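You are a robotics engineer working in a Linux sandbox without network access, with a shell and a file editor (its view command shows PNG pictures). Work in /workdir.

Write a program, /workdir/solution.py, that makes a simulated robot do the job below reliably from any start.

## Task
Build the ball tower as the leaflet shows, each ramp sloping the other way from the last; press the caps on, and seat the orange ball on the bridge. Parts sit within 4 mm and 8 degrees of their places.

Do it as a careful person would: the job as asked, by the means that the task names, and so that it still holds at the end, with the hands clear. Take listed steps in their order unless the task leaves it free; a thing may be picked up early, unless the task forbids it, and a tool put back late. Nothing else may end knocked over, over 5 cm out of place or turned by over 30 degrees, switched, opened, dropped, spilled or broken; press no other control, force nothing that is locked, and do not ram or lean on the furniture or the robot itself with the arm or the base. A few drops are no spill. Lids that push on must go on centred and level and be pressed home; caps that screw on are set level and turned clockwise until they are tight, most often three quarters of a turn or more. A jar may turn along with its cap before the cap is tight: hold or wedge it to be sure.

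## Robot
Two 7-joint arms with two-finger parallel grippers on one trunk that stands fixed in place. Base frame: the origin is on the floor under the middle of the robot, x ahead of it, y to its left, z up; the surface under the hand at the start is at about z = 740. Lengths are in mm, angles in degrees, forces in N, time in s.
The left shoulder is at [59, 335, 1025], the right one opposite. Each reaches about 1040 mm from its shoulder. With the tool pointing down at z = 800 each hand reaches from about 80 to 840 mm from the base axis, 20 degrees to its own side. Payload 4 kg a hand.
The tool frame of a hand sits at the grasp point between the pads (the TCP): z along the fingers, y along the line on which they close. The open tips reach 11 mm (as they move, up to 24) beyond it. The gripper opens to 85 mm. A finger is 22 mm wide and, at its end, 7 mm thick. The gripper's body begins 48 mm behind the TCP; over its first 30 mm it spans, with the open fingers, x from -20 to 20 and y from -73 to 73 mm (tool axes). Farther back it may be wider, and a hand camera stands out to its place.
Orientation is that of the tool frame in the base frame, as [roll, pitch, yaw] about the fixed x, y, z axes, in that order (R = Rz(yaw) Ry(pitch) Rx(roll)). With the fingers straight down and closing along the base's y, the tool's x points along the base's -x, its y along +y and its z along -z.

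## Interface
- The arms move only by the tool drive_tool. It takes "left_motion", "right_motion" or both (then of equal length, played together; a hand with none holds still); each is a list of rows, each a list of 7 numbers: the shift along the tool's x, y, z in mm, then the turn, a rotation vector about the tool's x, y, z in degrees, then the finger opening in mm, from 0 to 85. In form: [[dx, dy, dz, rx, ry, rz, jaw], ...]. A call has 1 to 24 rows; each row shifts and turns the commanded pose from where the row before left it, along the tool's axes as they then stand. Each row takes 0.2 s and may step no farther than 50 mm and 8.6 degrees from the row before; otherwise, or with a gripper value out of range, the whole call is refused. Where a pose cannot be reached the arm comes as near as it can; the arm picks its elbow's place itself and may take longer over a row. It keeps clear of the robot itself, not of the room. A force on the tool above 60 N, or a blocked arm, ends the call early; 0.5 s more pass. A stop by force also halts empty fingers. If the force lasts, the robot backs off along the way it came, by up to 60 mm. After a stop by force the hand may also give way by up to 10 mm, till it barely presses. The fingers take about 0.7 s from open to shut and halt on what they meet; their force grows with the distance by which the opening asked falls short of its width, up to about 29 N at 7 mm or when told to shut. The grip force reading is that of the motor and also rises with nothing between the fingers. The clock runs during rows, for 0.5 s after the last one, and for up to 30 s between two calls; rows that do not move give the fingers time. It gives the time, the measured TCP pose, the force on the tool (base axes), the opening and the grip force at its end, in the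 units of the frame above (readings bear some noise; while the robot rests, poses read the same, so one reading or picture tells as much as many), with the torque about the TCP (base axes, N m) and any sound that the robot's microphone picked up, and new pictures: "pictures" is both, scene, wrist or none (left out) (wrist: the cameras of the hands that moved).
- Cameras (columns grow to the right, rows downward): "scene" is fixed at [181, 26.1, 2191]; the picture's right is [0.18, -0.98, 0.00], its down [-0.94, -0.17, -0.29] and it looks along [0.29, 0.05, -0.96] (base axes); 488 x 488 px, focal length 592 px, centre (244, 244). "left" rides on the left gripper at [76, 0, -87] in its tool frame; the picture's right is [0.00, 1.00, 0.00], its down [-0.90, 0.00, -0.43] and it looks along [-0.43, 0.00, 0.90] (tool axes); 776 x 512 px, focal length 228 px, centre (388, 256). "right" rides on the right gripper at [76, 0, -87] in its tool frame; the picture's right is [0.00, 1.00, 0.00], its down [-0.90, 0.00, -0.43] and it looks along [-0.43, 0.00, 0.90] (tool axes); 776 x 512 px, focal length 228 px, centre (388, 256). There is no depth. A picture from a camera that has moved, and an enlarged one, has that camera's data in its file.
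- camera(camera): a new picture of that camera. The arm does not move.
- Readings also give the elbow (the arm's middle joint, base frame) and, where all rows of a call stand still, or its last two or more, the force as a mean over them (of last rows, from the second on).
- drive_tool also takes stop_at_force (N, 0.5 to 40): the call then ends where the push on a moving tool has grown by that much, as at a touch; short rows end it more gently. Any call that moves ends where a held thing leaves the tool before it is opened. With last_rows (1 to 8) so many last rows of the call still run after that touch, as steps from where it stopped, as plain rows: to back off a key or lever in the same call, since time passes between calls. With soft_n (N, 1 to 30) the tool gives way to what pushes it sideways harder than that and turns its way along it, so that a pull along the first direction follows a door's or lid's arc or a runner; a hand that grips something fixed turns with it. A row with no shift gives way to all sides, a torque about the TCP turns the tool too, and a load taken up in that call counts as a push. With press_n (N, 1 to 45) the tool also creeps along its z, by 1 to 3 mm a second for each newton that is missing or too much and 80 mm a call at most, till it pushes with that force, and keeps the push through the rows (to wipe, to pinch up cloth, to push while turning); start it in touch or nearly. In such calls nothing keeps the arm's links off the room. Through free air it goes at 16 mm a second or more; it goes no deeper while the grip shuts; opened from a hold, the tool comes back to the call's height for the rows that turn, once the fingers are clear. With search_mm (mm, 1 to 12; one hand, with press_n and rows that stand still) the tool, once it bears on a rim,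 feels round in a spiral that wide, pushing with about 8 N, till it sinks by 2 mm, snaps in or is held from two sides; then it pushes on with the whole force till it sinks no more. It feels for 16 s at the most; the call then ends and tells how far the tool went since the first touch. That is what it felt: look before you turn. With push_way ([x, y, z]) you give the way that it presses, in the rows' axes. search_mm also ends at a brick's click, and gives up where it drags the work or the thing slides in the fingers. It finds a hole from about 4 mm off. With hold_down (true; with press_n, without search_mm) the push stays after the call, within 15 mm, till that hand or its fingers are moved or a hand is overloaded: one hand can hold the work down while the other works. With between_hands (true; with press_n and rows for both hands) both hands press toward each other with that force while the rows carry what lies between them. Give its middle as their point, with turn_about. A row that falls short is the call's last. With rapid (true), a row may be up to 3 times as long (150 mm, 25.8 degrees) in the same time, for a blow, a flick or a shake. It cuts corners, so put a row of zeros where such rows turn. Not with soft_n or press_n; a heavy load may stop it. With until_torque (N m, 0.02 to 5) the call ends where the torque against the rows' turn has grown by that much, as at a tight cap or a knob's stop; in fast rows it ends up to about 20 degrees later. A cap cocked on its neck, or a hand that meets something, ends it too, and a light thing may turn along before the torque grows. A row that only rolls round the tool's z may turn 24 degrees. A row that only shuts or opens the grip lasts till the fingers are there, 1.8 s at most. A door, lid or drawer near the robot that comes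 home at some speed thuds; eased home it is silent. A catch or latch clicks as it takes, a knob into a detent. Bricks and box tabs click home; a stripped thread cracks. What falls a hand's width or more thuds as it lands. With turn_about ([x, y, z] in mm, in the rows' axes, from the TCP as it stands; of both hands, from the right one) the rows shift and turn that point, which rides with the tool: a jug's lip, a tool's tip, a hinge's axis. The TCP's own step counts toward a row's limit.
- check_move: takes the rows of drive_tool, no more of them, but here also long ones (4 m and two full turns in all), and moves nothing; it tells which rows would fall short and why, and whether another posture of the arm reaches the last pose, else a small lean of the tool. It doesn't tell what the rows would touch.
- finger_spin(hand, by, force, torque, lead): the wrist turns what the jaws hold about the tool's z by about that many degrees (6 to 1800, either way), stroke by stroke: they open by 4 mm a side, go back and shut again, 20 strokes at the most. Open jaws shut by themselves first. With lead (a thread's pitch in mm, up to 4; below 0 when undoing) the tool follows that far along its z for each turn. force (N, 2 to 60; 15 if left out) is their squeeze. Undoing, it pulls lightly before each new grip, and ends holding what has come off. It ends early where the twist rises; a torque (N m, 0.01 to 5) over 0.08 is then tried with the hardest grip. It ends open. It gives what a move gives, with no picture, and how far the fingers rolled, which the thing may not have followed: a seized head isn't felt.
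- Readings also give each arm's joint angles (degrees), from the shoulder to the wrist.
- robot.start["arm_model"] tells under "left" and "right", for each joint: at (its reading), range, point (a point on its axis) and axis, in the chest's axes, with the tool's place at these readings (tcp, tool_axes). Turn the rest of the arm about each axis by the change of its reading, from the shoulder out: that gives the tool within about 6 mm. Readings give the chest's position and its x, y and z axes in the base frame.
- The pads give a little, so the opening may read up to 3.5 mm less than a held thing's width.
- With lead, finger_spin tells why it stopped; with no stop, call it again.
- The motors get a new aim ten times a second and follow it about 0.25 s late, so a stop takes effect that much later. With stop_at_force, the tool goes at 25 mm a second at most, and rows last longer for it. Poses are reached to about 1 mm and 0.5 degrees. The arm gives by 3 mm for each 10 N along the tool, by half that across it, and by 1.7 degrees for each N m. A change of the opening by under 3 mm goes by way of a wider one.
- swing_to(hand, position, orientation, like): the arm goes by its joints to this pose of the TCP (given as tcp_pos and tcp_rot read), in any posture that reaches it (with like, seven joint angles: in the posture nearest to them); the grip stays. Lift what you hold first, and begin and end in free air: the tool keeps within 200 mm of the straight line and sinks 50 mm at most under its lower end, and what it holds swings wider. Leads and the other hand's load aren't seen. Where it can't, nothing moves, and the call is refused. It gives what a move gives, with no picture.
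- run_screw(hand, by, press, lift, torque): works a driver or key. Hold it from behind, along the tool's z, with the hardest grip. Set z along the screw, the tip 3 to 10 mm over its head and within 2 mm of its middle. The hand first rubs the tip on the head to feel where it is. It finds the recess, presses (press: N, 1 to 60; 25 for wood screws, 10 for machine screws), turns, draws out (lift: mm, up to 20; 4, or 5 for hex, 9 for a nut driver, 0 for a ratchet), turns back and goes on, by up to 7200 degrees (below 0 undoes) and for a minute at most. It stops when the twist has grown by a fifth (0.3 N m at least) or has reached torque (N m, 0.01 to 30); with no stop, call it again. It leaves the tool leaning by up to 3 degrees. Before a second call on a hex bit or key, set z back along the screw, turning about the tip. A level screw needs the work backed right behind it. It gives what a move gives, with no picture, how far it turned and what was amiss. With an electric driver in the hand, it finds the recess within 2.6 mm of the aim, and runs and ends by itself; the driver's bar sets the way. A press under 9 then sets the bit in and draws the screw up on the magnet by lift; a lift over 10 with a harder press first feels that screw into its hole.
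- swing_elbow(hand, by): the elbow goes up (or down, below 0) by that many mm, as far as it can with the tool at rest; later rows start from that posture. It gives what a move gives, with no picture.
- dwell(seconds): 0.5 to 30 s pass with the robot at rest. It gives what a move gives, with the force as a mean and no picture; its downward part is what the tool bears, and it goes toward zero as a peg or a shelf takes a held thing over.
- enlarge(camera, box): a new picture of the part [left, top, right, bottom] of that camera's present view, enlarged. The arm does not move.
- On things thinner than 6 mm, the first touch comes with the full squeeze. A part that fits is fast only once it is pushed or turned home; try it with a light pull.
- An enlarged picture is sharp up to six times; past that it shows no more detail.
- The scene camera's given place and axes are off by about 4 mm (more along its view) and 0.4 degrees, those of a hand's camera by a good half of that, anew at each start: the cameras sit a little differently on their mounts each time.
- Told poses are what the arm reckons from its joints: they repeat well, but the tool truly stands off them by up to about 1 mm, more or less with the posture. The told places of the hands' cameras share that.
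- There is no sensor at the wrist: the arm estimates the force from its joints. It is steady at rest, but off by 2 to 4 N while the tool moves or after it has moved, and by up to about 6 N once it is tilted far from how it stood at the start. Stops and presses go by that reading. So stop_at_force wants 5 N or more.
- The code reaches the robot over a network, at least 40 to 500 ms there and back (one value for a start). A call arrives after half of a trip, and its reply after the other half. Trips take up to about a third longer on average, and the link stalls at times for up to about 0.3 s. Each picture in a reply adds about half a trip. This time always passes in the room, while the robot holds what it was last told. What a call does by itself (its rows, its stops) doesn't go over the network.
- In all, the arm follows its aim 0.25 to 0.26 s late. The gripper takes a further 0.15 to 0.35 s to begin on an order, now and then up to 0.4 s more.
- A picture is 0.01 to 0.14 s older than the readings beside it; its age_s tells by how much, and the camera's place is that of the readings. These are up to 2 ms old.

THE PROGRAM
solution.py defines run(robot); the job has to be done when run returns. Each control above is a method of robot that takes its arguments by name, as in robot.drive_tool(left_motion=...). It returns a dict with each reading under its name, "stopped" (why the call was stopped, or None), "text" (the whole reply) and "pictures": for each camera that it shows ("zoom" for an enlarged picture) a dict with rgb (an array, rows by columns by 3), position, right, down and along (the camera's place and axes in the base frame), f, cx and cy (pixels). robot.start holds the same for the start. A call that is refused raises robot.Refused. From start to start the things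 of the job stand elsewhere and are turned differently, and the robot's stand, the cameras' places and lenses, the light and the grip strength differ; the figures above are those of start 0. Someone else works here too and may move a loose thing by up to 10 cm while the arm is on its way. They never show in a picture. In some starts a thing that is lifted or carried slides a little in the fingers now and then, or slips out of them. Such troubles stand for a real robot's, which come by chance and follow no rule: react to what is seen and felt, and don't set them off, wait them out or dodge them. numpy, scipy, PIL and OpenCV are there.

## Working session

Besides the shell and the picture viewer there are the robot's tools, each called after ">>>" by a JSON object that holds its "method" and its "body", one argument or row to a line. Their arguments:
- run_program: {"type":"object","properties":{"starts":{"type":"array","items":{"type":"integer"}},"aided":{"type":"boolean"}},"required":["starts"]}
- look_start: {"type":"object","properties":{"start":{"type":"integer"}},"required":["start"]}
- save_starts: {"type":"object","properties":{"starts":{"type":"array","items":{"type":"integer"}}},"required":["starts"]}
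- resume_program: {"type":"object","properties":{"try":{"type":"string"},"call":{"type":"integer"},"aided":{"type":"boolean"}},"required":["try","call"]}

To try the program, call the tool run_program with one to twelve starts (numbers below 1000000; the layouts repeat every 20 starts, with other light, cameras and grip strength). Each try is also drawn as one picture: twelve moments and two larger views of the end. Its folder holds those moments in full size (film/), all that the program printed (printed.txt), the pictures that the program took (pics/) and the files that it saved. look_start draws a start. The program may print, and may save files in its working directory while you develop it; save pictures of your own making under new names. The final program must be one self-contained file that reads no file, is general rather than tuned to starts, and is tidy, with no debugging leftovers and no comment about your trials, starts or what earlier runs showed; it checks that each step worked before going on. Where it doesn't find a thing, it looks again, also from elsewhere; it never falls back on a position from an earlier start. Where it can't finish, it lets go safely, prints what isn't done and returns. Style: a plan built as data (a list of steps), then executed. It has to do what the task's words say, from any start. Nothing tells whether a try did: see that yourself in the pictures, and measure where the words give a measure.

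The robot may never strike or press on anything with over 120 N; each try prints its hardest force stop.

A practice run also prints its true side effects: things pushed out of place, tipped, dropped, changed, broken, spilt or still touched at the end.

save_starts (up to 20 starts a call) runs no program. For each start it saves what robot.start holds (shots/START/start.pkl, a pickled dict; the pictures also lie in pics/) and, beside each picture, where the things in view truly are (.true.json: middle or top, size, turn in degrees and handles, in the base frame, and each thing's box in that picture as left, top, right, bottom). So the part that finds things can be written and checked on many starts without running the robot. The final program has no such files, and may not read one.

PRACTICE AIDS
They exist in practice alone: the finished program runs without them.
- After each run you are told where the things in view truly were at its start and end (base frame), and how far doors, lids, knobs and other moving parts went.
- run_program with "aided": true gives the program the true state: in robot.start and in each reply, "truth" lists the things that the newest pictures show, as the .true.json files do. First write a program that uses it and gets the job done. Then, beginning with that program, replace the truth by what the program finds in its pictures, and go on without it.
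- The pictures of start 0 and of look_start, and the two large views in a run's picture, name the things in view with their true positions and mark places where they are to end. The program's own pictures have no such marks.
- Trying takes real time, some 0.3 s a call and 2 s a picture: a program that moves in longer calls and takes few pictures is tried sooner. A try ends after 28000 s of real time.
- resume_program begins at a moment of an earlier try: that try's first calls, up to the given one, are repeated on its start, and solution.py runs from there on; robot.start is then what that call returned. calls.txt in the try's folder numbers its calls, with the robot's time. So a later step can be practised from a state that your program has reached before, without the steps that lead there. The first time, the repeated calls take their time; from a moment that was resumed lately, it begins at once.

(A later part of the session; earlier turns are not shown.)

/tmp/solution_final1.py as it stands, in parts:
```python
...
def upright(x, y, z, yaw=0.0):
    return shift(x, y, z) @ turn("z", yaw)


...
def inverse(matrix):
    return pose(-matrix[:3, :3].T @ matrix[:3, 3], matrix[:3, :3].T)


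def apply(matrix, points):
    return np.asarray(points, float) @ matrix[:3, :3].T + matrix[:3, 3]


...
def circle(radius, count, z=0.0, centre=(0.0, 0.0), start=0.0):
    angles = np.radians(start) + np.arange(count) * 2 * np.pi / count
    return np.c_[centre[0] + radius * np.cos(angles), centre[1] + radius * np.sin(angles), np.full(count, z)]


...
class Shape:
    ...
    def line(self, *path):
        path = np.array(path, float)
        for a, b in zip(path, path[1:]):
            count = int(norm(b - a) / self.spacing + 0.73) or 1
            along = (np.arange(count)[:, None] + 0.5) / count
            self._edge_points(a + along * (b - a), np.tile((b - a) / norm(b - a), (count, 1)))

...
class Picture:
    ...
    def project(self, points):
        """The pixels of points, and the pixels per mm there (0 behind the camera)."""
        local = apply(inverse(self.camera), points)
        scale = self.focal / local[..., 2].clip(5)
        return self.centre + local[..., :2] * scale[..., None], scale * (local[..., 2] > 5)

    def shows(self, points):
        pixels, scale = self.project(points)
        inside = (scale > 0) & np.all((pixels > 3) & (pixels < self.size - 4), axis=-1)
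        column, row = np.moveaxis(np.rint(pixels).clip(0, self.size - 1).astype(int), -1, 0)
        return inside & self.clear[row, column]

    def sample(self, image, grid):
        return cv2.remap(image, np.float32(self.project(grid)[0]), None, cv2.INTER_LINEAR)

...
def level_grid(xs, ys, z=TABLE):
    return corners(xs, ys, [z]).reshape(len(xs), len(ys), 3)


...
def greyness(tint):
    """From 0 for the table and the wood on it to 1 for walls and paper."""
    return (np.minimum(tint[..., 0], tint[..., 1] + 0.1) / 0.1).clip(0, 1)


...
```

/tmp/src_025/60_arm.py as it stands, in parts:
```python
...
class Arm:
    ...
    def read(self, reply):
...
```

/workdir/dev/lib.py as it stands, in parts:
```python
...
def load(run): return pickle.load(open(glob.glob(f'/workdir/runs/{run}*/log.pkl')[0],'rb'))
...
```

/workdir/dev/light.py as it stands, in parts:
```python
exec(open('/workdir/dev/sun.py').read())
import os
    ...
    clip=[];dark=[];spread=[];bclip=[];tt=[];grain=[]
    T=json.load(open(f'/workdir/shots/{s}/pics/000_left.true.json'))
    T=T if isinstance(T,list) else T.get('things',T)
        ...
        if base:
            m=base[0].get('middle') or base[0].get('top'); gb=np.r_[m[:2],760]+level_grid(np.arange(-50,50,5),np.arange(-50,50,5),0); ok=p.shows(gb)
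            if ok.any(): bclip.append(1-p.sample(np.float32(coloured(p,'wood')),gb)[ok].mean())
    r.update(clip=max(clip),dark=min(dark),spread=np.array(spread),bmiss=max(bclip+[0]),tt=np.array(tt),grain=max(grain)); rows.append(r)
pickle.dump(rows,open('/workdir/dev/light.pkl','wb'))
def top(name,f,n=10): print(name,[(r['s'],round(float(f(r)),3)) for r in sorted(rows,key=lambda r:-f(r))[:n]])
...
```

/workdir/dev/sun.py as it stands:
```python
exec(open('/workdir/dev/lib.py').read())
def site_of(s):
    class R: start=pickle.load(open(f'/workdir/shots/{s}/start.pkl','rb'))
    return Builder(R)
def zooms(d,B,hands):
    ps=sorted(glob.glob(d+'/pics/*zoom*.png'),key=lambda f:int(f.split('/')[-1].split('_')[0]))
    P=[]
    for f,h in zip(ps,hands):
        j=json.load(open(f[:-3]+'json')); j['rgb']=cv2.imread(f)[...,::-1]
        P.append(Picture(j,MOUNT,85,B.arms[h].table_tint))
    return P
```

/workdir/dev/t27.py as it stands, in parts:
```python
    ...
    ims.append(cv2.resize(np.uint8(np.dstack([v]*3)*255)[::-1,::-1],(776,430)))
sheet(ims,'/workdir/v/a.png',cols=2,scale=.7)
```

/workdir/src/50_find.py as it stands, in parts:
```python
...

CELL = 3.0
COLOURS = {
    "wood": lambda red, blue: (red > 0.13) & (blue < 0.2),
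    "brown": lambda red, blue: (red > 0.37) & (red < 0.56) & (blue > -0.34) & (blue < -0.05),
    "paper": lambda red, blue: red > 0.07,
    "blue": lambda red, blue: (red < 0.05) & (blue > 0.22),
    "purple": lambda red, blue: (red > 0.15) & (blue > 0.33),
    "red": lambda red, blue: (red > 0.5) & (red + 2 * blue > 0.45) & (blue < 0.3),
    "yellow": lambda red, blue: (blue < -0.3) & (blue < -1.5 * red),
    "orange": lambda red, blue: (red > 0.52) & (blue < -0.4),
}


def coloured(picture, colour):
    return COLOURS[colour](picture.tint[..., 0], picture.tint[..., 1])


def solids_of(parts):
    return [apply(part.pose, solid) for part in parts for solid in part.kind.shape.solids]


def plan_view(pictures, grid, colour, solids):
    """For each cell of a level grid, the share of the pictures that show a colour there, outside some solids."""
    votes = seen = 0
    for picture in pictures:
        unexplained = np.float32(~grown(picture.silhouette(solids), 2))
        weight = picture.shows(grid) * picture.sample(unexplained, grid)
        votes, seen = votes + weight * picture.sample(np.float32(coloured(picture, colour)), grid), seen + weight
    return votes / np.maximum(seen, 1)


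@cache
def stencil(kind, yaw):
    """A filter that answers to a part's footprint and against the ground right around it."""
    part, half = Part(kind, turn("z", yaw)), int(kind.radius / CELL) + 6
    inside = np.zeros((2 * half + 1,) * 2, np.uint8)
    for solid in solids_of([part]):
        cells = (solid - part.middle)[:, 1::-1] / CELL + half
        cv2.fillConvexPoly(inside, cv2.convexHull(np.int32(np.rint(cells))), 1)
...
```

```bash
cd /workdir && python3 -c "
import json
T=json.load(open('shots/300/pics/000_left.true.json'))
print(json.dumps(T)[:1500])
"
```

```text
{"time_s": 0.0, "things": [{"name": "tower base", "centre": [557.0, 115.0, 755.0], "size": [290.0, 154.0, 30.0], "yaw": -90.0, "tilt": 0, "foot_top_z": [740.0, 770.0], "box": [270, 225, 419, 295]}, {"name": "run-out", "centre": [684.0, 91.0, 754.0], "size": [122.0, 29.0, 28.0], "yaw": -98.0, "tilt": 0, "foot_top_z": [740.0, 768.0], "box": [313, 299, 368, 319]}, {"name": "catch pad", "centre": [418.0, 192.0, 749.0], "size": [56.0, 56.0, 18.0], "yaw": -82.0, "tilt": 0, "foot_top_z": [740.0, 758.0], "box": [366, 176, 401, 213]}, {"name": "yellow pillar", "centre": [435.0, -31.0, 764.0], "size": [23.0, 23.0, 48.0], "yaw": -87.0, "tilt": 0, "foot_top_z": [740.0, 788.0], "box": [251, 197, 274, 214]}, {"name": "yellow pillar", "centre": [730.0, -214.0, 764.0], "size": [23.0, 23.0, 48.0], "yaw": 157.0, "tilt": 0, "foot_top_z": [740.0, 788.0], "box": [205, 318, 225, 337]}, {"name": "tower ramp", "centre": [418.0, 427.0, 759.0], "size": [260.0, 29.0, 38.0], "yaw": 56.0, "tilt": 0, "foot_top_z": [740.0, 778.0], "box": [452, 147, 567, 240]}, {"name": "blue pillar", "centre": [713.0, -360.0, 760.0], "size": [23.0, 23.0, 40.0], "yaw": 102.0, "tilt": 0, "foot_top_z": [740.0, 780.0], "box": [142, 312, 164, 328]},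 {"name": "red pillar", "centre": [376.0, 11.0, 753.0], "size": [23.0, 23.0, 26.0], "yaw": 123.0, "tilt": 0, "foot_top_z": [740.0, 766.0], "box": [274, 164, 290, 178]}, {"name": "tower ramp", "centre": [507.0, -184.0, 759.0], "size": [260.0, 29.0, 38.0], "yaw": -88.0, "tilt": 0, "foo
```

View /workdir/v/ends.png

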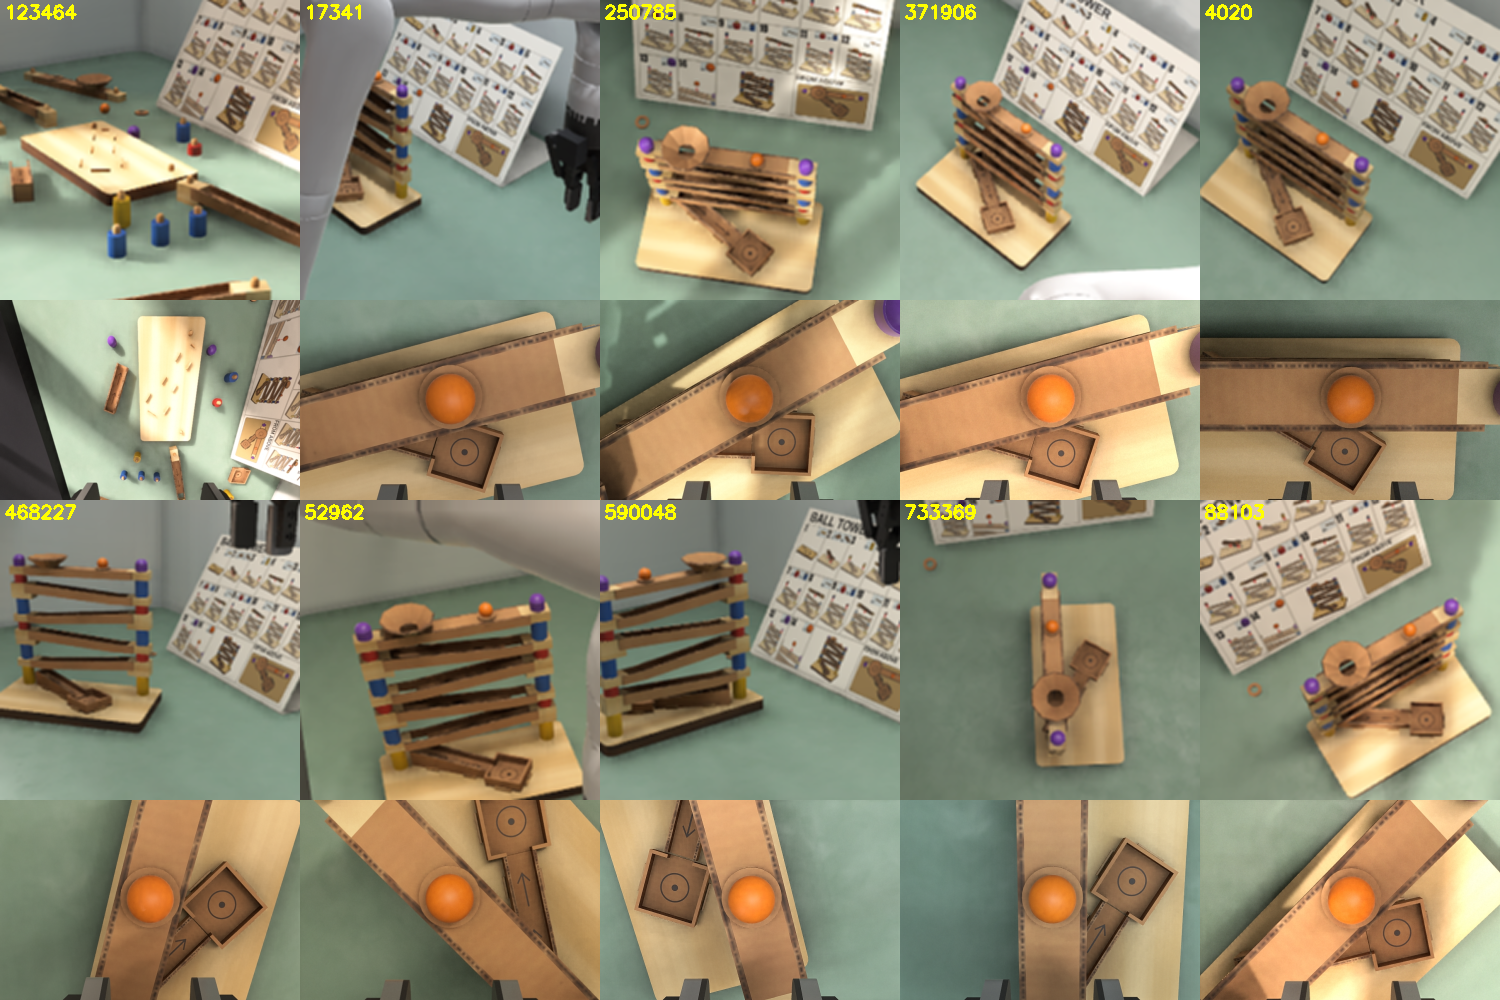

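```bash
cd /workdir && sed -i "s/m=base\[0\].get('middle') or base\[0\].get('top');/m=base[0]['centre'];/" dev/light.py && time python3 dev/light.py
```

```text
clip [(301, 0.23), (123464, 0.208), (15, 0.206), (355, 0.153), (371, 0.119), (120, 0.1), (131, 0.097), (341, 0.088), (110, 0.085), (339, 0.072), (101, 0.072), (134, 0.064), (11, 0.063), (332, 0.06)]
bmiss [(123464, 0.98), (339, 0.918), (371, 0.913), (15, 0.893), (345, 0.667), (332, 0.469), (390, 0.42), (355, 0.402), (302, 0.218), (130, 0.144), (301, 0.143), (320, 0.095), (117, 0.083), (366, 0.058)]
dark [(304, -57.0), (15, -58.0), (116, -61.0), (364, -62.0), (0, -63.0), (127, -64.0), (103, -65.0), (136, -69.0), (10, -70.0), (108, -70.0)]
grain [(116, 0.018), (15, 0.016), (338, 0.016), (304, 0.015), (387, 0.015), (100, 0.015), (18, 0.015), (111, 0.014), (367, 0.014), (353, 0.014)]
red lo [(385, 0.099), (375, 0.095), (340, 0.089), (380, 0.087), (19, 0.084), (300, 0.083)]
blue lo [(371, 0.118), (332, 0.111), (345, 0.098), (17, 0.095), (15, 0.088), (381, 0.084)]
red hi [(15, 0.095), (355, 0.095), (123464, 0.081), (339, 0.078), (371, 0.072), (100, 0.059)]
blue hi [(385, 0.147), (375, 0.134), (355, 0.05), (112, 0.05), (15, 0.048), (103, 0.047)]
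tt red hi [(381, -0.025), (364, -0.037), (112, -0.037), (390, -0.038)]
tt red lo [(334, 0.303), (4, 0.253), (2, 0.231), (317, 0.229)]
tt blue hi [(357, 0.003), (128, -0.05), (351, -0.062), (305, -0.065)]
tt blue lo [(133, 0.251), (334, 0.237), (118, 0.234), (382, 0.233)]
room 320 [ 960. -482.  718.] [ 994. -488.  718.]
room 340 [ 980. -486.  802.] [ 994. -488.  718.]
room 323 [ 908. -690.  514.] [ 994. -688.  514.]
room 385 [ 988. -586.  854.] [ 992. -584.  612.]
room 110 [ 960. -586.  614.] [ 988. -582.  616.]
room 370 [ 956. -582.  614.] [ 988. -582.  616.]
room 391 [1000. -438.  758.] [1032. -438.  760.]
room 394 [ 888. -686.  510.] [ 988. -684.  514.]
room 375 [ 992. -582.  910.] [ 992. -586.  614.]
real	0m36.746s
user	0m34.314s
sys	0m0.651s
```

```bash
cd /workdir && cat > /tmp/v1.py <<'E'
exec(open('/workdir/dev/sun.py').read())
import sys
T=[]
for s,h in [(385,0),(375,0),(340,0),(323,1),(394,1),(320,1)]:
    B=site_of(s); p=B.arms[h].first_picture
    g=np.uint8(np.dstack([greyness(p.tint)]*3)*255)
    a=cv2.resize(p.rgb[...,::-1],(388,256)); cv2.putText(a,str(s),(5,20),0,0.7,(0,255,255),2)
    T.append(np.hstack([a,cv2.resize(g,(388,256))]))
cv2.imwrite('/workdir/v/a.png',np.vstack([np.hstack(T[i:i+2]) for i in (0,2,4)]))
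E
python3 /tmp/v1.py; sed -n 1,75p src/70_plan.py; sed -n 1,60p src/60_arm.py
```

```text
# ---------------------------------------------------------------- keeping clear

class Obstacles:
    """Things to keep clear of, given as (pose, slab) pairs."""

    def __init__(self, placed):
        self.rotations = np.array([where[:3, :3] for where, _ in placed])
        self.centres = np.array([apply(where, box[:3]) for where, box in placed])
        self.sizes = np.array([box[3:] for _, box in placed])

    def _distances(self, points, which):
        local = np.abs((points - self.centres[which, None]) @ self.rotations[which]) - self.sizes[which, None, :3]
        flat = norm(local[..., :2].clip(0)) + local[..., :2].max(-1).clip(max=0) - self.sizes[which, None, 3]
        return np.hypot(flat.clip(0), local[..., 2].clip(0)) + np.maximum(flat, local[..., 2]).clip(max=0)

    def gaps(self, *groups):
        """The gap from each obstacle to groups of balls, as far as it is under 30 mm."""
        gaps = np.full(len(self.sizes), 30.0)
        for balls in groups:
            middle = balls[:, :3].mean(0)
            reach = (norm(balls[:, :3] - middle) + balls[:, 3]).max()
            near = self._distances(middle, slice(None))[:, 0] < reach + 30
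            gaps[near] = np.minimum(gaps[near], (self._distances(balls[:, :3], near) - balls[:, 3]).min(1))
        return gaps


def placed_balls(where, balls):
    return np.c_[apply(where, balls[:, :3]), balls[:, 3]]


def arm_balls(tool, links):
    """The hand and the arm behind it, as groups of balls."""
    shoulder, elbow, wrist = links
    limbs = np.vstack([np.linspace(shoulder, elbow, 7)[2:], np.linspace(elbow, wrist, 7)[1:]])
    return placed_balls(tool, HAND_BALLS), np.c_[limbs, np.full(len(limbs), 55)]


def load_balls(tool, load):
    """A part whose pose is given in the tool's frame, as a group of balls."""
    return np.c_[apply(tool @ load.pose, load.kind.skin), np.ones(len(load.kind.skin))]


def robot_balls(tool, links, opening, load=None):
    """Fingers, hand, arm and load, as groups of balls."""
    groups = [placed_balls(tool, finger_skin(round(opening))), *arm_balls(tool, links)]
    return groups + [load_balls(tool, load)] if load else groups


class Room:
    """The table with the walls and the furniture around it, and the leaflet on it."""

    def __init__(self, far, right, left):
        self.far, self.right, self.left = far, right, left
        self.middle = (left + right) / 2
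        self.ground = level_grid(np.arange(180, far - 15, CELL), np.arange(right + 15, left - 15, CELL))
        self.leaflet = None

    def find_near_edge(self, pictures):
        """Leaves the wooden floor in front of the table out of the ground."""
        self.ground = self.ground[np.argmax(plan_view(pictures, self.ground, "wood", []).mean(1) < 0.15):]

    def obstacles(self, parts, other_arm=()):
        bounds = [slab((-500, 2000), (-2000, 2000), (0, TABLE)),
                  slab((-500, 2000), (self.left - 12, 2000), (0, 2500)),
                  slab((self.far - 12, 2000), (-2000, 2000), (0, 2500)),
                  slab((620, 2000), (-2000, self.right - 10), (0, TABLE + 280)),
                  slab((-500, 2000), (-2000, self.right), (0, TABLE + 30))]
        bounds += [drum(x, y, (z - radius, z + radius), radius + 25) for x, y, z, radius in other_arm]
        if self.leaflet:
            parts = [*parts, self.leaflet]
        else:
            bounds.append(slab((740, 1100), (self.right, self.left), (TABLE, TABLE + 330)))
        return Obstacles([(pose(), box) for box in bounds] + [(part.pose, box) for part in parts for box in part.kind.bulk])


# ---------------------------------------------------------------- arms

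JOINT_MARGINS = (4, 6, 4, 10, 4, 4, 3)
UPPER_ARM, FOREARM = 420.8, 314.4
EASY_POSTURE = np.array([-35.0, 18, 0, 75, 0, 85, 0])


class Trouble(Exception):
    """Something went otherwise than planned; the step looks again and starts over."""


def aimed(position, yaw, tilt=0.0):
    """A tool pose with the fingers down, the camera toward yaw, and the tips swung that way by tilt."""
    return upright(*position, yaw) @ turn("x", 180) @ turn("y", tilt)


def bearing_of(tool):
    """The tool's yaw, pitch and roll, all zero with the fingers down and the camera ahead."""
    return Rotation.from_matrix(tool[:3, :3] * (1, -1, -1)).as_euler("ZYX", degrees=True)


def between(a, b, stride=45.0, long_way=False):
    """The poses that lead from a to b, one row apart; long_way turns the other way round."""
    first = bearing_of(a)
    change = wrap(bearing_of(b) - first)
    if long_way:
        change[0] -= np.copysign(360, change[0])
    way = b[:3, 3] - a[:3, 3]
    count = int(max(norm(way) / stride, np.abs(change).sum() / 8.0)) + 1
    shares = np.arange(1, count + 1)[:, None] / count
    rotations = Rotation.from_euler("ZYX", first + shares * change, degrees=True).as_matrix() * (1, -1, -1)
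    return [pose(position, rotation) for position, rotation in zip(a[:3, 3] + shares * way, rotations)]


class Arm:
    """One arm: its kinematics, its readings, and the pose that it was last told."""

    def __init__(self, robot, hand):
        self.robot, self.hand = robot, hand
        self.side = 1 if hand == "left" else -1
        model = robot.start["arm_model"][hand]
        chest = pose(robot.start["chest position"], np.transpose(robot.start["chest axes"]))
        self.rest = np.array(model["at"])
        self.limits = np.array(model["range"]) + np.outer(JOINT_MARGINS, (1, -1))
        self.pivots = apply(chest, model["point"])
        self.axes = np.array(model["axis"]) @ chest[:3, :3].T
        self.rest_tool = chest @ pose(model["tcp"], np.transpose(model["tool_axes"]))
        self.shoulder = self.pivots[1]
        self.snaps = 0  # the caps heard to snap home, less those heard to pop off again
        self.read(robot.start)
        self.aim = self.tool.copy()
        self.jaw = 85.0
        self.mount = MOUNT
        self.table_tint = table_tint(Picture(robot.start["pictures"][hand], MOUNT, self.width))
        self.first_picture = Picture(robot.start["pictures"][hand], MOUNT, self.width, self.table_tint)

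    def read(self, reply):
        def value(name):
            return np.array(reply[f"{self.hand}_{name}"], float)
```

View /workdir/v/a.png

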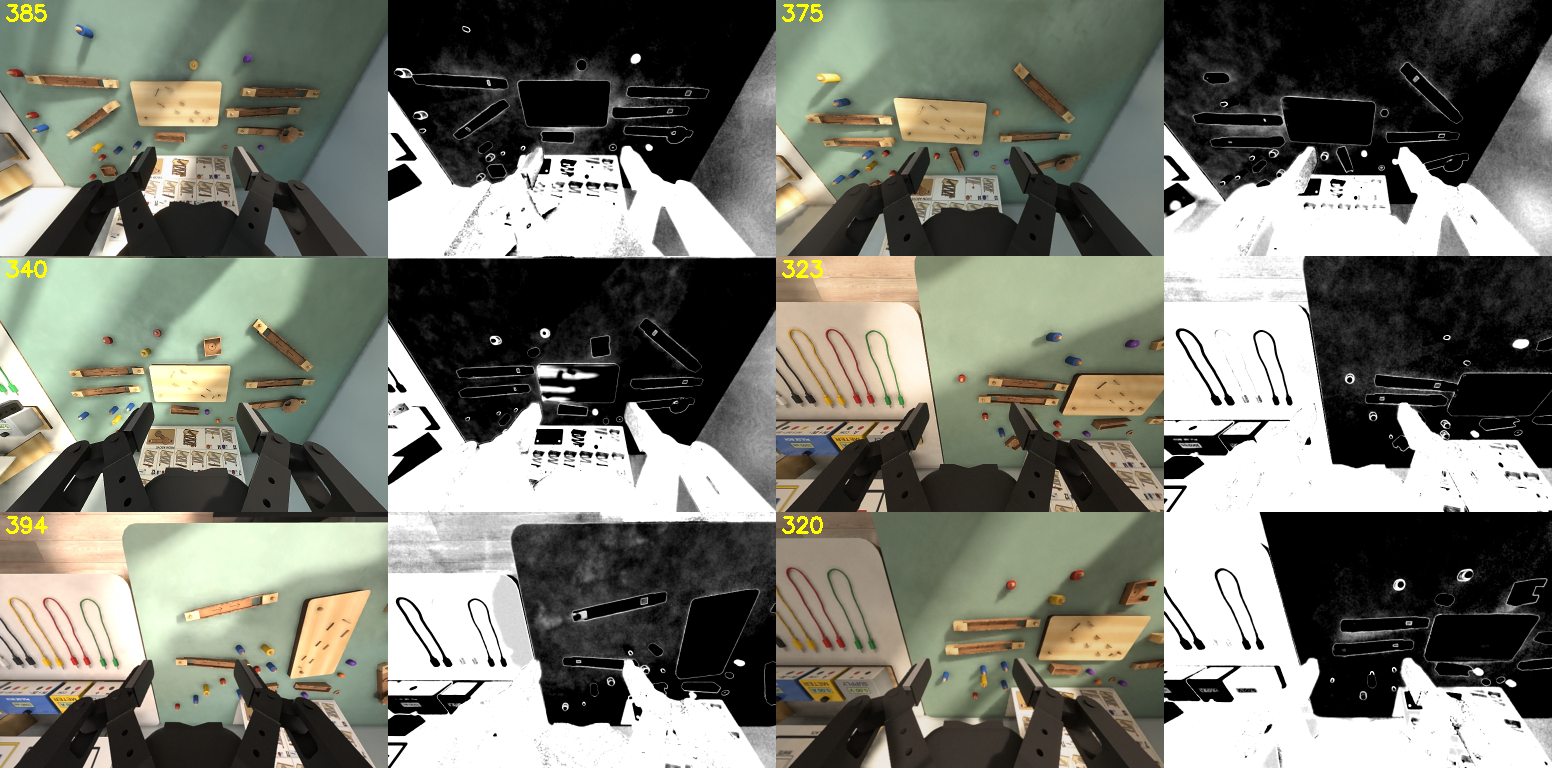

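```bash
cd /workdir && cat > /tmp/v2.py <<'E'
exec(open('/workdir/dev/sun.py').read())
import os
rows=pickle.load(open('/workdir/dev/light.pkl','rb'))
med={k:np.median([r['room'] for r in rows if r['s']%20==k],0) for k in range(20)}
print({k:v.tolist() for k,v in med.items()})
D=[]
for r in rows:
    s=r['s']; B=site_of(s); far,right,left=med[s%20]; L,R=[a.first_picture for a in B.arms]
    def get(p,g):
        ok=p.shows(g); return p.sample(p.tint,g)[ok]
    xs=np.arange(260,700,8)
    d=dict(s=s,wall=get(L,level_grid(xs,np.arange(left+20,1000,8))),tl=get(L,level_grid(xs,np.arange(250,left-20,8))),
      side=get(R,level_grid(xs,-np.arange(-right+20,1000,8))),tr=get(R,level_grid(xs,-np.arange(250,-right-20,8))))
    D.append(d)
pickle.dump((D,med),open('/tmp/tints.pkl','wb'))
img=np.full((900,900,3),255,np.uint8)
rng=np.random.default_rng(0)
for d in D:
    for key,c in (('wall',(255,0,0)),('side',(0,0,255)),('tl',(0,160,0)),('tr',(0,160,0))):
        t=d[key]
        if len(t)==0: continue
        for a,b in t[rng.integers(0,len(t),150)]:
            cv2.circle(img,(int(300+a*1200),int(550-b*1200)),1,c,-1)
for v in np.arange(-0.2,0.5,0.1):
    cv2.line(img,(int(300+v*1200),0),(int(300+v*1200),900),(180,180,180)); cv2.line(img,(0,int(550-v*1200)),(900,int(550-v*1200)),(180,180,180))
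    cv2.putText(img,'%.1f'%v,(int(300+v*1200),890),0,0.5,(0,0,0)); cv2.putText(img,'%.1f'%v,(0,int(550-v*1200)),0,0.5,(0,0,0))
cv2.imwrite('/workdir/v/a.png',img)
E
python3 /tmp/v2.py; grep -n "greyness\|\.tint\|coloured(" src/*
```

```text
{0: [994.0, -488.0, 718.0], 1: [996.0, -486.0, 718.0], 2: [992.0, -582.0, 614.0], 3: [994.0, -688.0, 514.0], 4: [996.0, -486.0, 710.0], 5: [992.0, -584.0, 612.0], 6: [996.0, -486.0, 712.0], 7: [994.0, -586.0, 614.0], 8: [992.0, -588.0, 614.0], 9: [998.0, -538.0, 664.0], 10: [988.0, -582.0, 616.0], 11: [1032.0, -438.0, 760.0], 12: [992.0, -486.0, 710.0], 13: [992.0, -686.0, 510.0], 14: [988.0, -684.0, 514.0], 15: [992.0, -586.0, 614.0], 16: [996.0, -488.0, 720.0], 17: [988.0, -482.0, 714.0], 18: [996.0, -386.0, 810.0], 19: [996.0, -390.0, 814.0]}
src/40_fit.py:21:        self.tint = self.logs[..., [0, 2]] - self.logs[..., [1]] - np.float32(table_tint)
src/50_find.py:10:    tints = picture.sample(picture.tint, grid)[picture.shows(grid)]
src/50_find.py:14:def greyness(tint):
src/50_find.py:22:    profile = ((picture.sample(greyness(picture.tint), grid) - 0.5) * seen).sum(0) / seen.sum(0).clip(1)
src/50_find.py:48:def coloured(picture, colour):
src/50_find.py:49:    return COLOURS[colour](picture.tint[..., 0], picture.tint[..., 1])
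src/50_find.py:62:        votes, seen = votes + weight * picture.sample(np.float32(coloured(picture, colour)), grid), seen + weight
```

View /workdir/v/a.png

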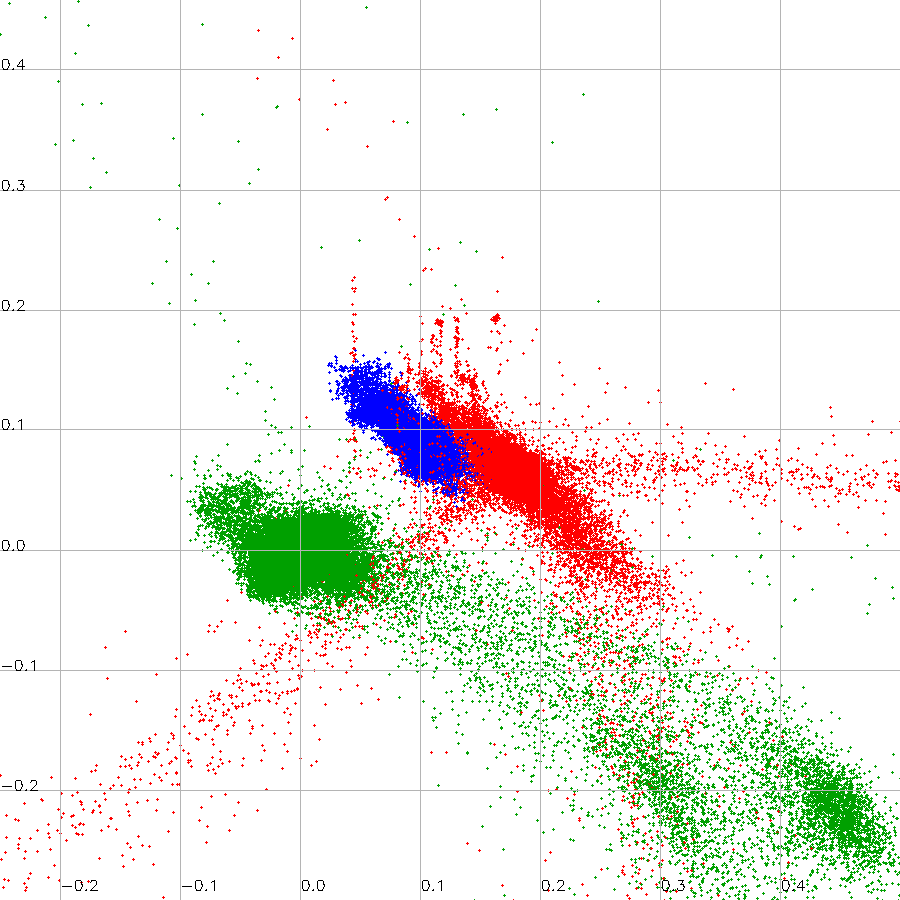

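```bash
cd /workdir && grep -n "def finger_solids" -A22 src/30_parts.py; grep -n "HAND_BALLS\|^MOUNT" -A3 src/30_parts.py; cat > /tmp/v1.py <<'E'
exec(open('/workdir/dev/sun.py').read())
T=[]
for s,h in [(323,1),(394,1),(320,1),(110,1)]:
    B=site_of(s); p=B.arms[h].first_picture
    a=p.rgb[...,::-1].copy(); a[~p.clear]=a[~p.clear]//2+np.uint8([0,0,100])
    g=level_grid(np.arange(700,1200,20),B.room.right+np.arange(30,300,30))
    for u,v in p.project(g)[0].reshape(-1,2): cv2.circle(a,(int(u),int(v)),1,(0,255,255),-1)
    cv2.putText(a,str(s),(5,20),0,0.7,(0,255,255),2)
    T.append(a)
cv2.imwrite('/workdir/v/a.png',np.vstack([np.hstack(T[i:i+2]) for i in (0,2)]))
E
python3 /tmp/v1.py
```

```text
273:def finger_solids(opening):
274-    """The fingers and the palm in the tool's frame, as the corners of convex solids."""
275-    y, z = opening / 2, fingertip(opening)
276-    sections = [(11, [(y, z), (y + 7.3, z), (y + 7.3, z - 38), (y, z - 38)]),
277-                (8, [(y + 7, z - 3), (y + 13, z - 7), (y + 17, z - 38), (y + 7, z - 38)]),
278-                (11, [(y + 8, z - 40), (y + 30, z - 42), (70, -62), (70, -92), (y + 8, z - 55)]),
279-                (20, [(y + 1, z - 38), (y + 16, z - 38), (24, -82), (3, -76)])]
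280-    solids = [np.array([(x, side * across, along) for x in (-half, half) for across, along in section])
281-              for half, section in sections for side in (-1, 1)]
282-    return solids + [np.vstack([circle(40, 12, -90), circle(40, 12, -67), corners((-32, 32), (-15, 15), (-60,))])]
283-
284-
285-@cache
286-def finger_skin(opening):
287-    """Points over the outside of the fingers, each with the room that it needs."""
288-    points = []
289-    for index, solid in enumerate(finger_solids(opening)[:8]):
290-        for a, b in itertools.combinations(solid, 2):
291-            line = np.linspace(a, b, int(norm(b - a) / (7 if index < 4 else 25)) + 2)
292-            points.append(np.c_[line, np.full(len(line), 0 if index < 4 else 4)])
293-    points = np.vstack(points)
294-    return points[np.unique(np.round(points / (4, 4, 6, 1)), axis=0, return_index=True)[1]]
295-
265:MOUNT = pose((76, 0, -87), Rotation.from_matrix(np.c_[(0, 1, 0), (-.9025, 0, -.4308), (-.4308, 0, .9025)]).as_matrix())
266-
267-
268-def fingertip(opening):
--
298:HAND_BALLS = np.array([(0, 0, -105, 52), (0, 0, -160, 55), (0, 0, -215, 54), (0, 0, -265, 58), (50, 0, -120, 28),
299-                       (85, 0, -103, 31), (-46, 0, -105, 30), (58, 25, -175, 38), (58, -25, -175, 38)], float)
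300-WRIST = np.array([0, 0, -309.5])
301-
```

View /workdir/v/a.png

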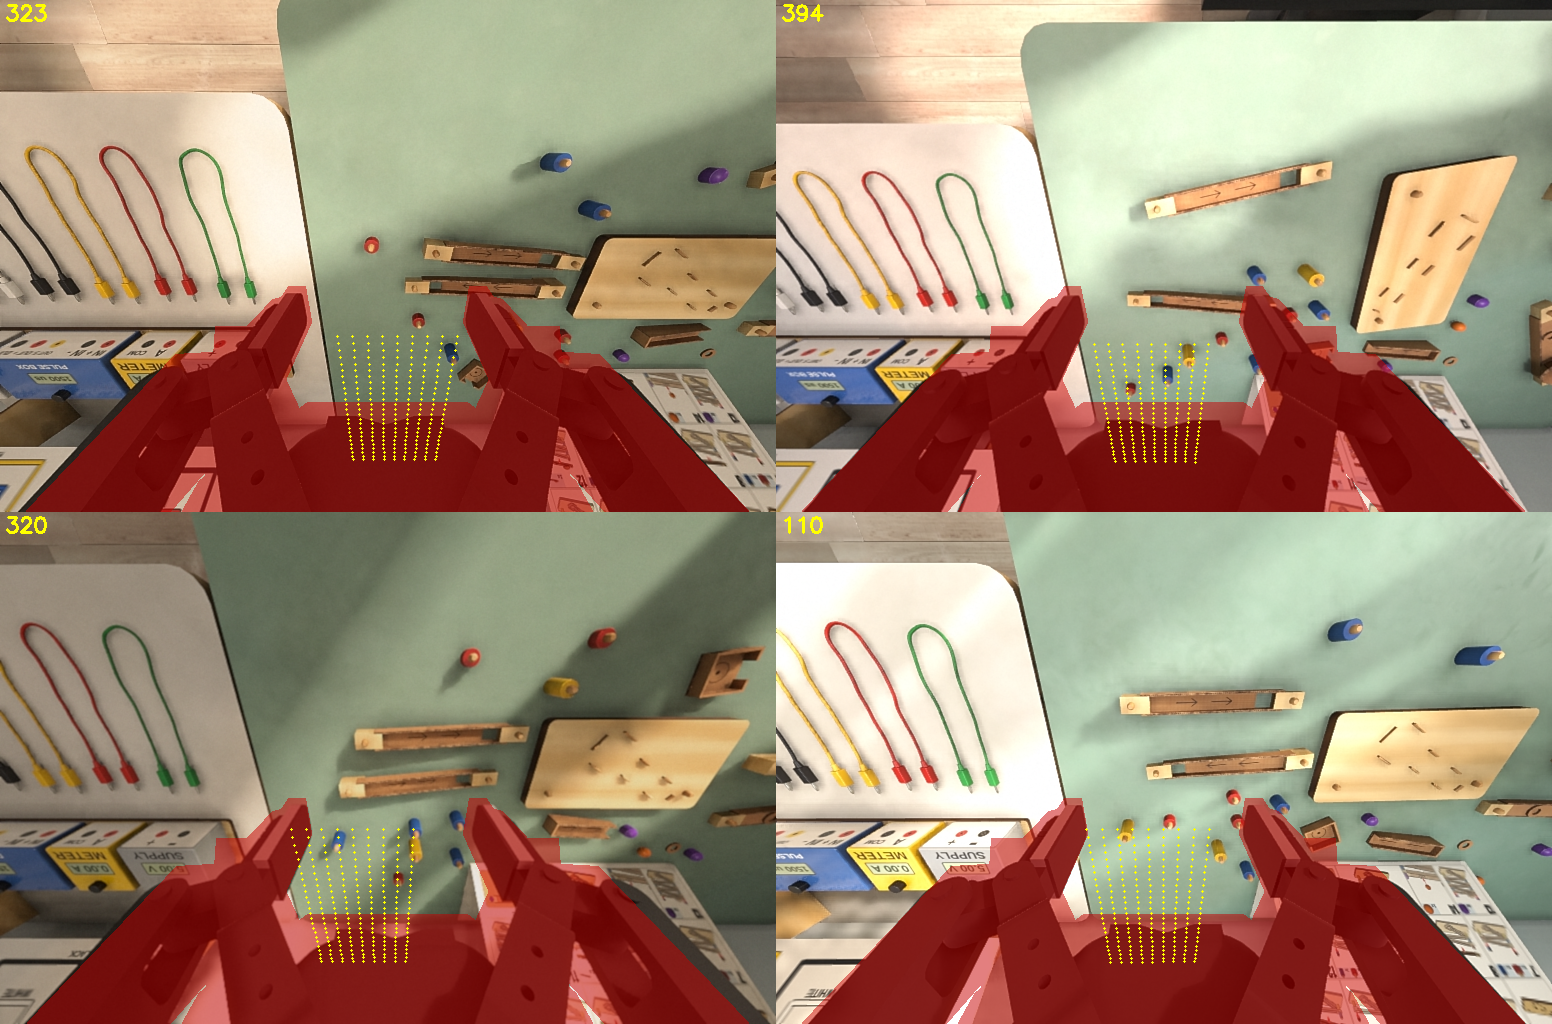

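```bash
cd /workdir && cat > /tmp/v3.py <<'E'
exec(open('/workdir/dev/sun.py').read())
rows=pickle.load(open('/workdir/dev/light.pkl','rb')); D,med=pickle.load(open('/tmp/tints.pkl','rb'))
img=np.full((800,1500,3),255,np.uint8); rng=np.random.default_rng(0)
X=lambda R:int((R-40)*6.6); Y=lambda t:int(650-t*1000)
mx=[]
for r in rows:
    s=r['s']; B=site_of(s); far,right,left=med[s%20]
    T=json.load(open(f'/workdir/shots/{s}/pics/000_left.true.json'))['things']
    base=[t for t in T if 'base' in t['name']]
    if not base: continue
    base=base[0]
    for a in B.arms:
        p=a.first_picture
        gb=apply(upright(*base['centre'][:2],770,base['yaw']),level_grid(np.arange(-130,130,5),np.arange(-65,65,5),0))
        gt=level_grid(np.arange(290,760,6),np.arange(right+30,left-30,6))
        free=np.ones(gt.shape[:2],bool)
        for t in T:
            loc=apply(inverse(upright(*t['centre'][:2],740,t['yaw'])),gt)
            free&=(np.abs(loc[...,0])>t['size'][0]/2+70)|(np.abs(loc[...,1])>t['size'][1]/2+70)
        for g,ok,c in ((gt,free&p.shows(gt),(0,160,0)),(gb,p.shows(gb),(0,100,255))):
            if not ok.any(): continue
            R=p.sample(p.rgb,g)[ok][:,0]; t=p.sample(p.tint,g)[ok][:,0]
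            if c[0]==0 and c[2]==0: mx.append((np.percentile(R,99),s))
            for i in rng.integers(0,len(R),120): cv2.circle(img,(X(R[i]+rng.random()-.5),Y(t[i])),1,c,-1)
for v in np.arange(-0.1,0.7,0.1): cv2.line(img,(0,Y(v)),(1500,Y(v)),(180,180,180)); cv2.putText(img,'%.1f'%v,(0,Y(v)),0,0.5,(0,0,0))
for v in range(50,260,10): cv2.line(img,(X(v),0),(X(v),800),(200,200,200)); cv2.putText(img,'%d'%v,(X(v),790),0,0.5,(0,0,0))
cv2.imwrite('/workdir/v/a.png',img); print(sorted(mx)[-14:])
E
python3 /tmp/v3.py
```

```text
[(np.float64(226.0), 380), (np.float64(228.0), 121), (np.float64(228.0), 374), (np.float64(229.0), 11), (np.float64(229.1199999999999), 330), (np.float64(232.0), 361), (np.float64(234.3199999999997), 349), (np.float64(236.1899999999996), 301), (np.float64(238.0), 355), (np.float64(241.0), 15), (np.float64(244.0), 394), (np.float64(244.0), 123464), (np.float64(251.0), 371), (np.float64(251.01999999999953), 339)]
```

View /workdir/v/a.png

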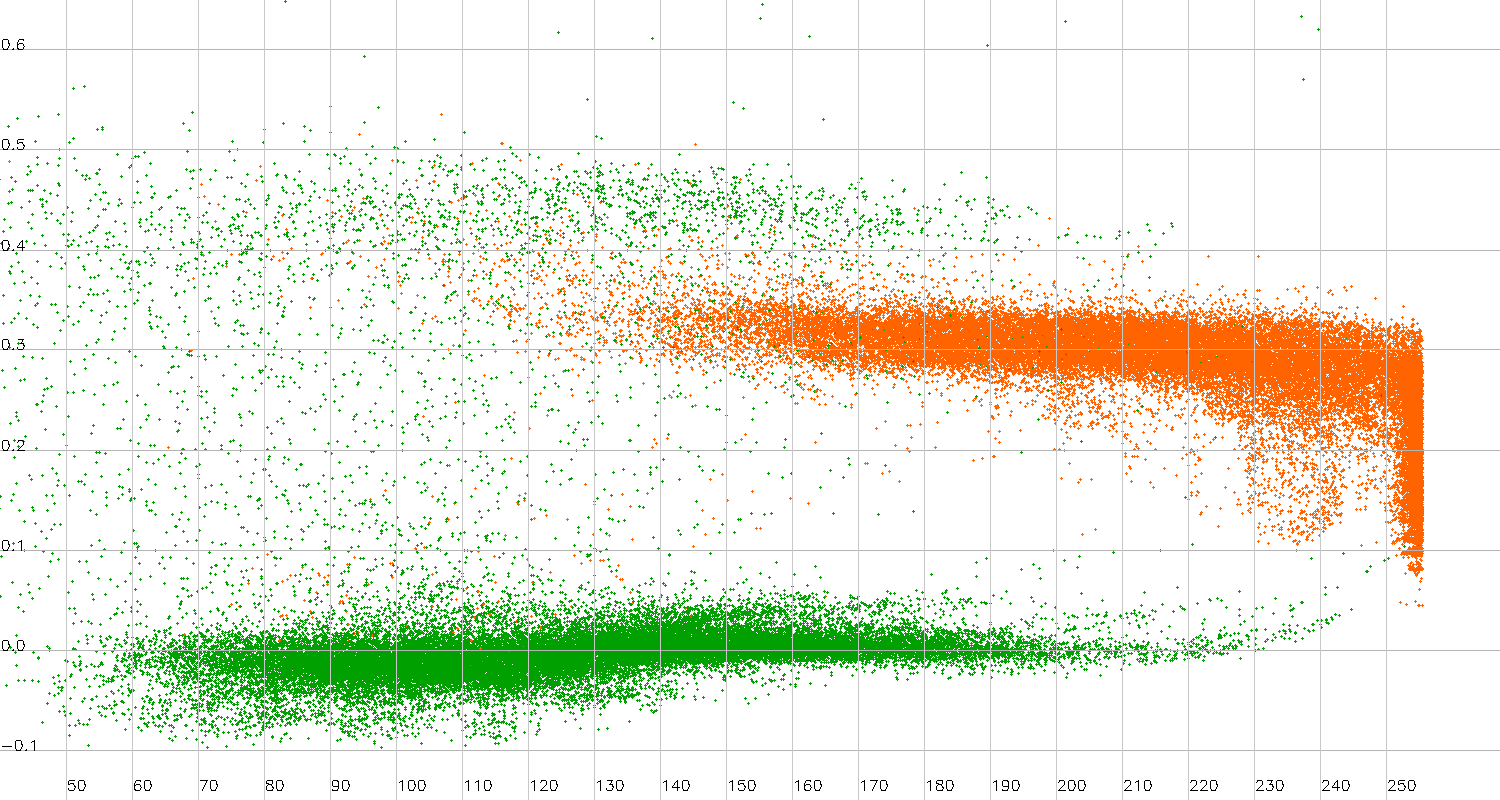

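```bash
cd /workdir && cp -r src /tmp/src_final1 && cat dev/ed.py && python3 - <<'E'
p='/workdir/src/50_find.py'; s=open(p).read()
a=s.index('def greyness(tint):'); b=s.index('def solids_of(parts):')
new='''CELL = 3.0
COLOURS = {
    "grey": lambda red, blue, glare: (red + glare + blue > 0.11) & (blue > -0.05),
    "wood": lambda red, blue, glare: (red + glare > 0.13) & (blue < 0.2),
    "brown": lambda red, blue, glare: (red + glare / 2 > 0.37) & (red < 0.56) & (blue > -0.34) & (blue < -0.05),
    "paper": lambda red, blue, glare: red + glare / 2 > 0.07,
    "blue": lambda red, blue, glare: (red < 0.05) & (blue > 0.22),
    "purple": lambda red, blue, glare: (red > 0.15) & (blue > 0.33),
    "red": lambda red, blue, glare: (red > 0.5) & (red + 2 * blue > 0.45) & (blue < 0.3),
    "yellow": lambda red, blue, glare: (blue < -0.3) & (blue < -1.5 * red),
    "orange": lambda red, blue, glare: (red + 2 * glare > 0.52) & (blue < -0.4),
}


def coloured(picture, colour):
    """Where a picture shows a colour. In glare, things may be redder than the camera can tell."""
    glare = np.interp(picture.rgb[..., 0], (215, 255), (0, 0.1))
    return COLOURS[colour](picture.tint[..., 0], picture.tint[..., 1], glare)


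def table_end(pictures, grid, share):
    """The point along the second axis of a grid from which on more than a share of it is grey like wall or bench."""
    seen = np.array([picture.shows(grid) for picture in pictures])
    grey = np.array([picture.sample(np.float32(coloured(picture, "grey")), grid) for picture in pictures])
    profile = ((grey - share) * seen).sum((0, 1)) / seen.sum((0, 1)).clip(1)
    return grid[0, np.argmin(np.cumsum(profile))]


def find_table(left_picture, right_picture):
    """The table's far x, right y and left y."""
    xs, ys = np.arange(260, 700, 8), np.arange(250, 1000, 4)
    left = table_end([left_picture], level_grid(xs, ys), 0.5)[1]
    right = table_end([right_picture], level_grid(xs, -ys), 0.5)[1]
    across = level_grid(np.arange(700, 1200, 4), np.arange(right + 30, left - 30, 8)).swapaxes(0, 1)
    return table_end([left_picture, right_picture], across, 0.85)[0], right, left


'''
s=s[:a]+new+s[b:]
open(p,'w').write(s)
E
sh mk.sh; cat dev/lib.py | head -20; cat > /tmp/v4.py <<'E'
exec(open('/workdir/dev/sun.py').read())
rows=pickle.load(open('/workdir/dev/light.pkl','rb')); D,med=pickle.load(open('/tmp/tints.pkl','rb'))
E=[]
for r in rows:
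    s=r['s']; B=site_of(s); e=np.array((B.room.far,B.room.right,B.room.left))-med[s%20]; E.append(e)
    if np.abs(e).max()>14: print(s,e)
E=np.array(E); print(np.percentile(E,[0,2,50,98,100],axis=0))
E
python3 /tmp/v4.py
```

```text
def sub(f,a,b):
    import glob
    f=glob.glob(f'/workdir/src/{f}*')[0]
    s=open(f).read(); assert s.count(a)==1,(f,a,s.count(a)); open(f,'w').write(s.replace(a,b))
def block(f,a,z,b):
    """replace from a up to (not including) z; z=None: to the end"""
    import glob
    f=glob.glob(f'/workdir/src/{f}*')[0]
    s=open(f).read(); assert s.count(a)==1,(f,a,s.count(a)); i=s.index(a); j=len(s) if z is None else s.index(z,i+1)
    open(f,'w').write(s[:i]+b+s[j:])
import sys,pickle,glob,time
sys.path.insert(0,'/workdir/dev')
from sheet import sheet
for f in sorted(glob.glob('/workdir/src/*.py')): exec(compile(open(f).read(),f,'exec'))
trace=lambda *a,**k: print(*a) if globals().get('DEBUG') else None
np.set_printoptions(precision=2,suppress=True,linewidth=200)
def draw(pic,parts,others=(),mask=True):
    im=pic.rgb.copy()
    if mask:
        e=cv2.morphologyEx(np.uint8(pic.clear),cv2.MORPH_GRADIENT,np.ones((2,2)))>0; im[e]=(255,0,255)
    if parts:
        o=Outline(pic,parts,others); g=o.gaps(o.pixels)
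        for p,d in zip(o.pixels,g): cv2.circle(im,tuple(int(round(x*16)) for x in p),14,(0,255,255) if d<1.5 else (255,0,0),-1,cv2.LINE_AA,4)
    return im
def label(im,t): cv2.putText(im,t,(5,20),0,0.6,(255,255,0),1,cv2.LINE_AA); return im
def load(run): return pickle.load(open(glob.glob(f'/workdir/runs/{run}*/log.pkl')[0],'rb'))
def survey_pics(run): return [Picture(e['pic'],MOUNT,85,e['tint']) for e in load(run)]

import json,re
KINDS={k.name:k for k in [*KIT,BASE,LEAFLET]}
1 [28. -4. -8.]
2 [16. -4. -4.]
3 [50. -2. -4.]
4 [36. -4.  4.]
5 [24. -2.  6.]
6 [40.  0. 10.]
8 [16. -2. -4.]
10 [28. -4.  6.]
11 [16.  0. -6.]
12 [16.  0.  8.]
17 [40. -8.  0.]
100 [ 10.  -6. -16.]
102 [16. -4.  4.]
103 [58.  2. -4.]
104 [ 4. -4. 16.]
105 [24. -6.  2.]
107 [18. 12.  0.]
108 [24. -2. -4.]
110 [36. -4. -2.]
111 [20.  0.  2.]
112 [72.  0. 12.]
113 [52. -4.  0.]
115 [36.  0.  8.]
116 [32.  2.  2.]
117 [24. -8. -4.]
118 [36.  0. -4.]
119 [16.  0.  0.]
121 [16.  0.  4.]
123 [54.  2.  4.]
124 [40.  0. 12.]
125 [16.  2. -2.]
126 [16.  0. -2.]
127 [34.  0.  4.]
131 [20.  4. -2.]
134 [116.  -2.   0.]
135 [20. -4.  0.]
136 [24.  2.  2.]
137 [40.  0. -4.]
301 [20. -4.  4.]
302 [40. -4.  0.]
303 [18. -2.  4.]
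305 [60. -2.  6.]
308 [24.  2.  4.]
309 [ 54.   0. -10.]
311 [24.  0. -2.]
312 [40.  0.  4.]
315 [44.  4. -4.]
317 [16. -4.  0.]
319 [24.  4.  0.]
320 [70.  6.  0.]
322 [16.  0.  0.]
324 [24.  0.  0.]
327 [18.  0.  4.]
329 [26.  4.  6.]
330 [16. -4.  2.]
331 [28.  0. 10.]
335 [16. -4. -4.]
336 [ 36.  -2. -10.]
337 [28. -8.  4.]
339 [52.  0.  0.]
340 [38.  2. 12.]
341 [24.  0.  0.]
344 [32.  4.  4.]
345 [20. -6.  2.]
346 [20. -4. -6.]
347 [38.  4. -4.]
351 [32.  4. 14.]
352 [20.  4.  0.]
354 [68. -2.  0.]
357 [16.  0.  0.]
358 [24.  4. 12.]
359 [ 32.   0. -12.]
360 [50. -6.  0.]
361 [28.  0.  0.]
364 [52.  0.  8.]
368 [16.  2.  0.]
378 [48.  4.  0.]
381 [20.  0. -8.]
382 [16.  4.  8.]
383 [22. -2. -4.]
386 [16. -8. -2.]
391 [72.  0.  2.]
394 [16. -2.  0.]
398 [24.  0. -4.]
399 [24.  0.  4.]
123464 [16.  0.  0.]
[[ -8.    -8.   -16.  ]
 [ -3.56  -7.56 -10.  ]
 [ 16.     0.     0.  ]
 [ 69.56   5.56  12.  ]
 [116.    12.    16.  ]]
```

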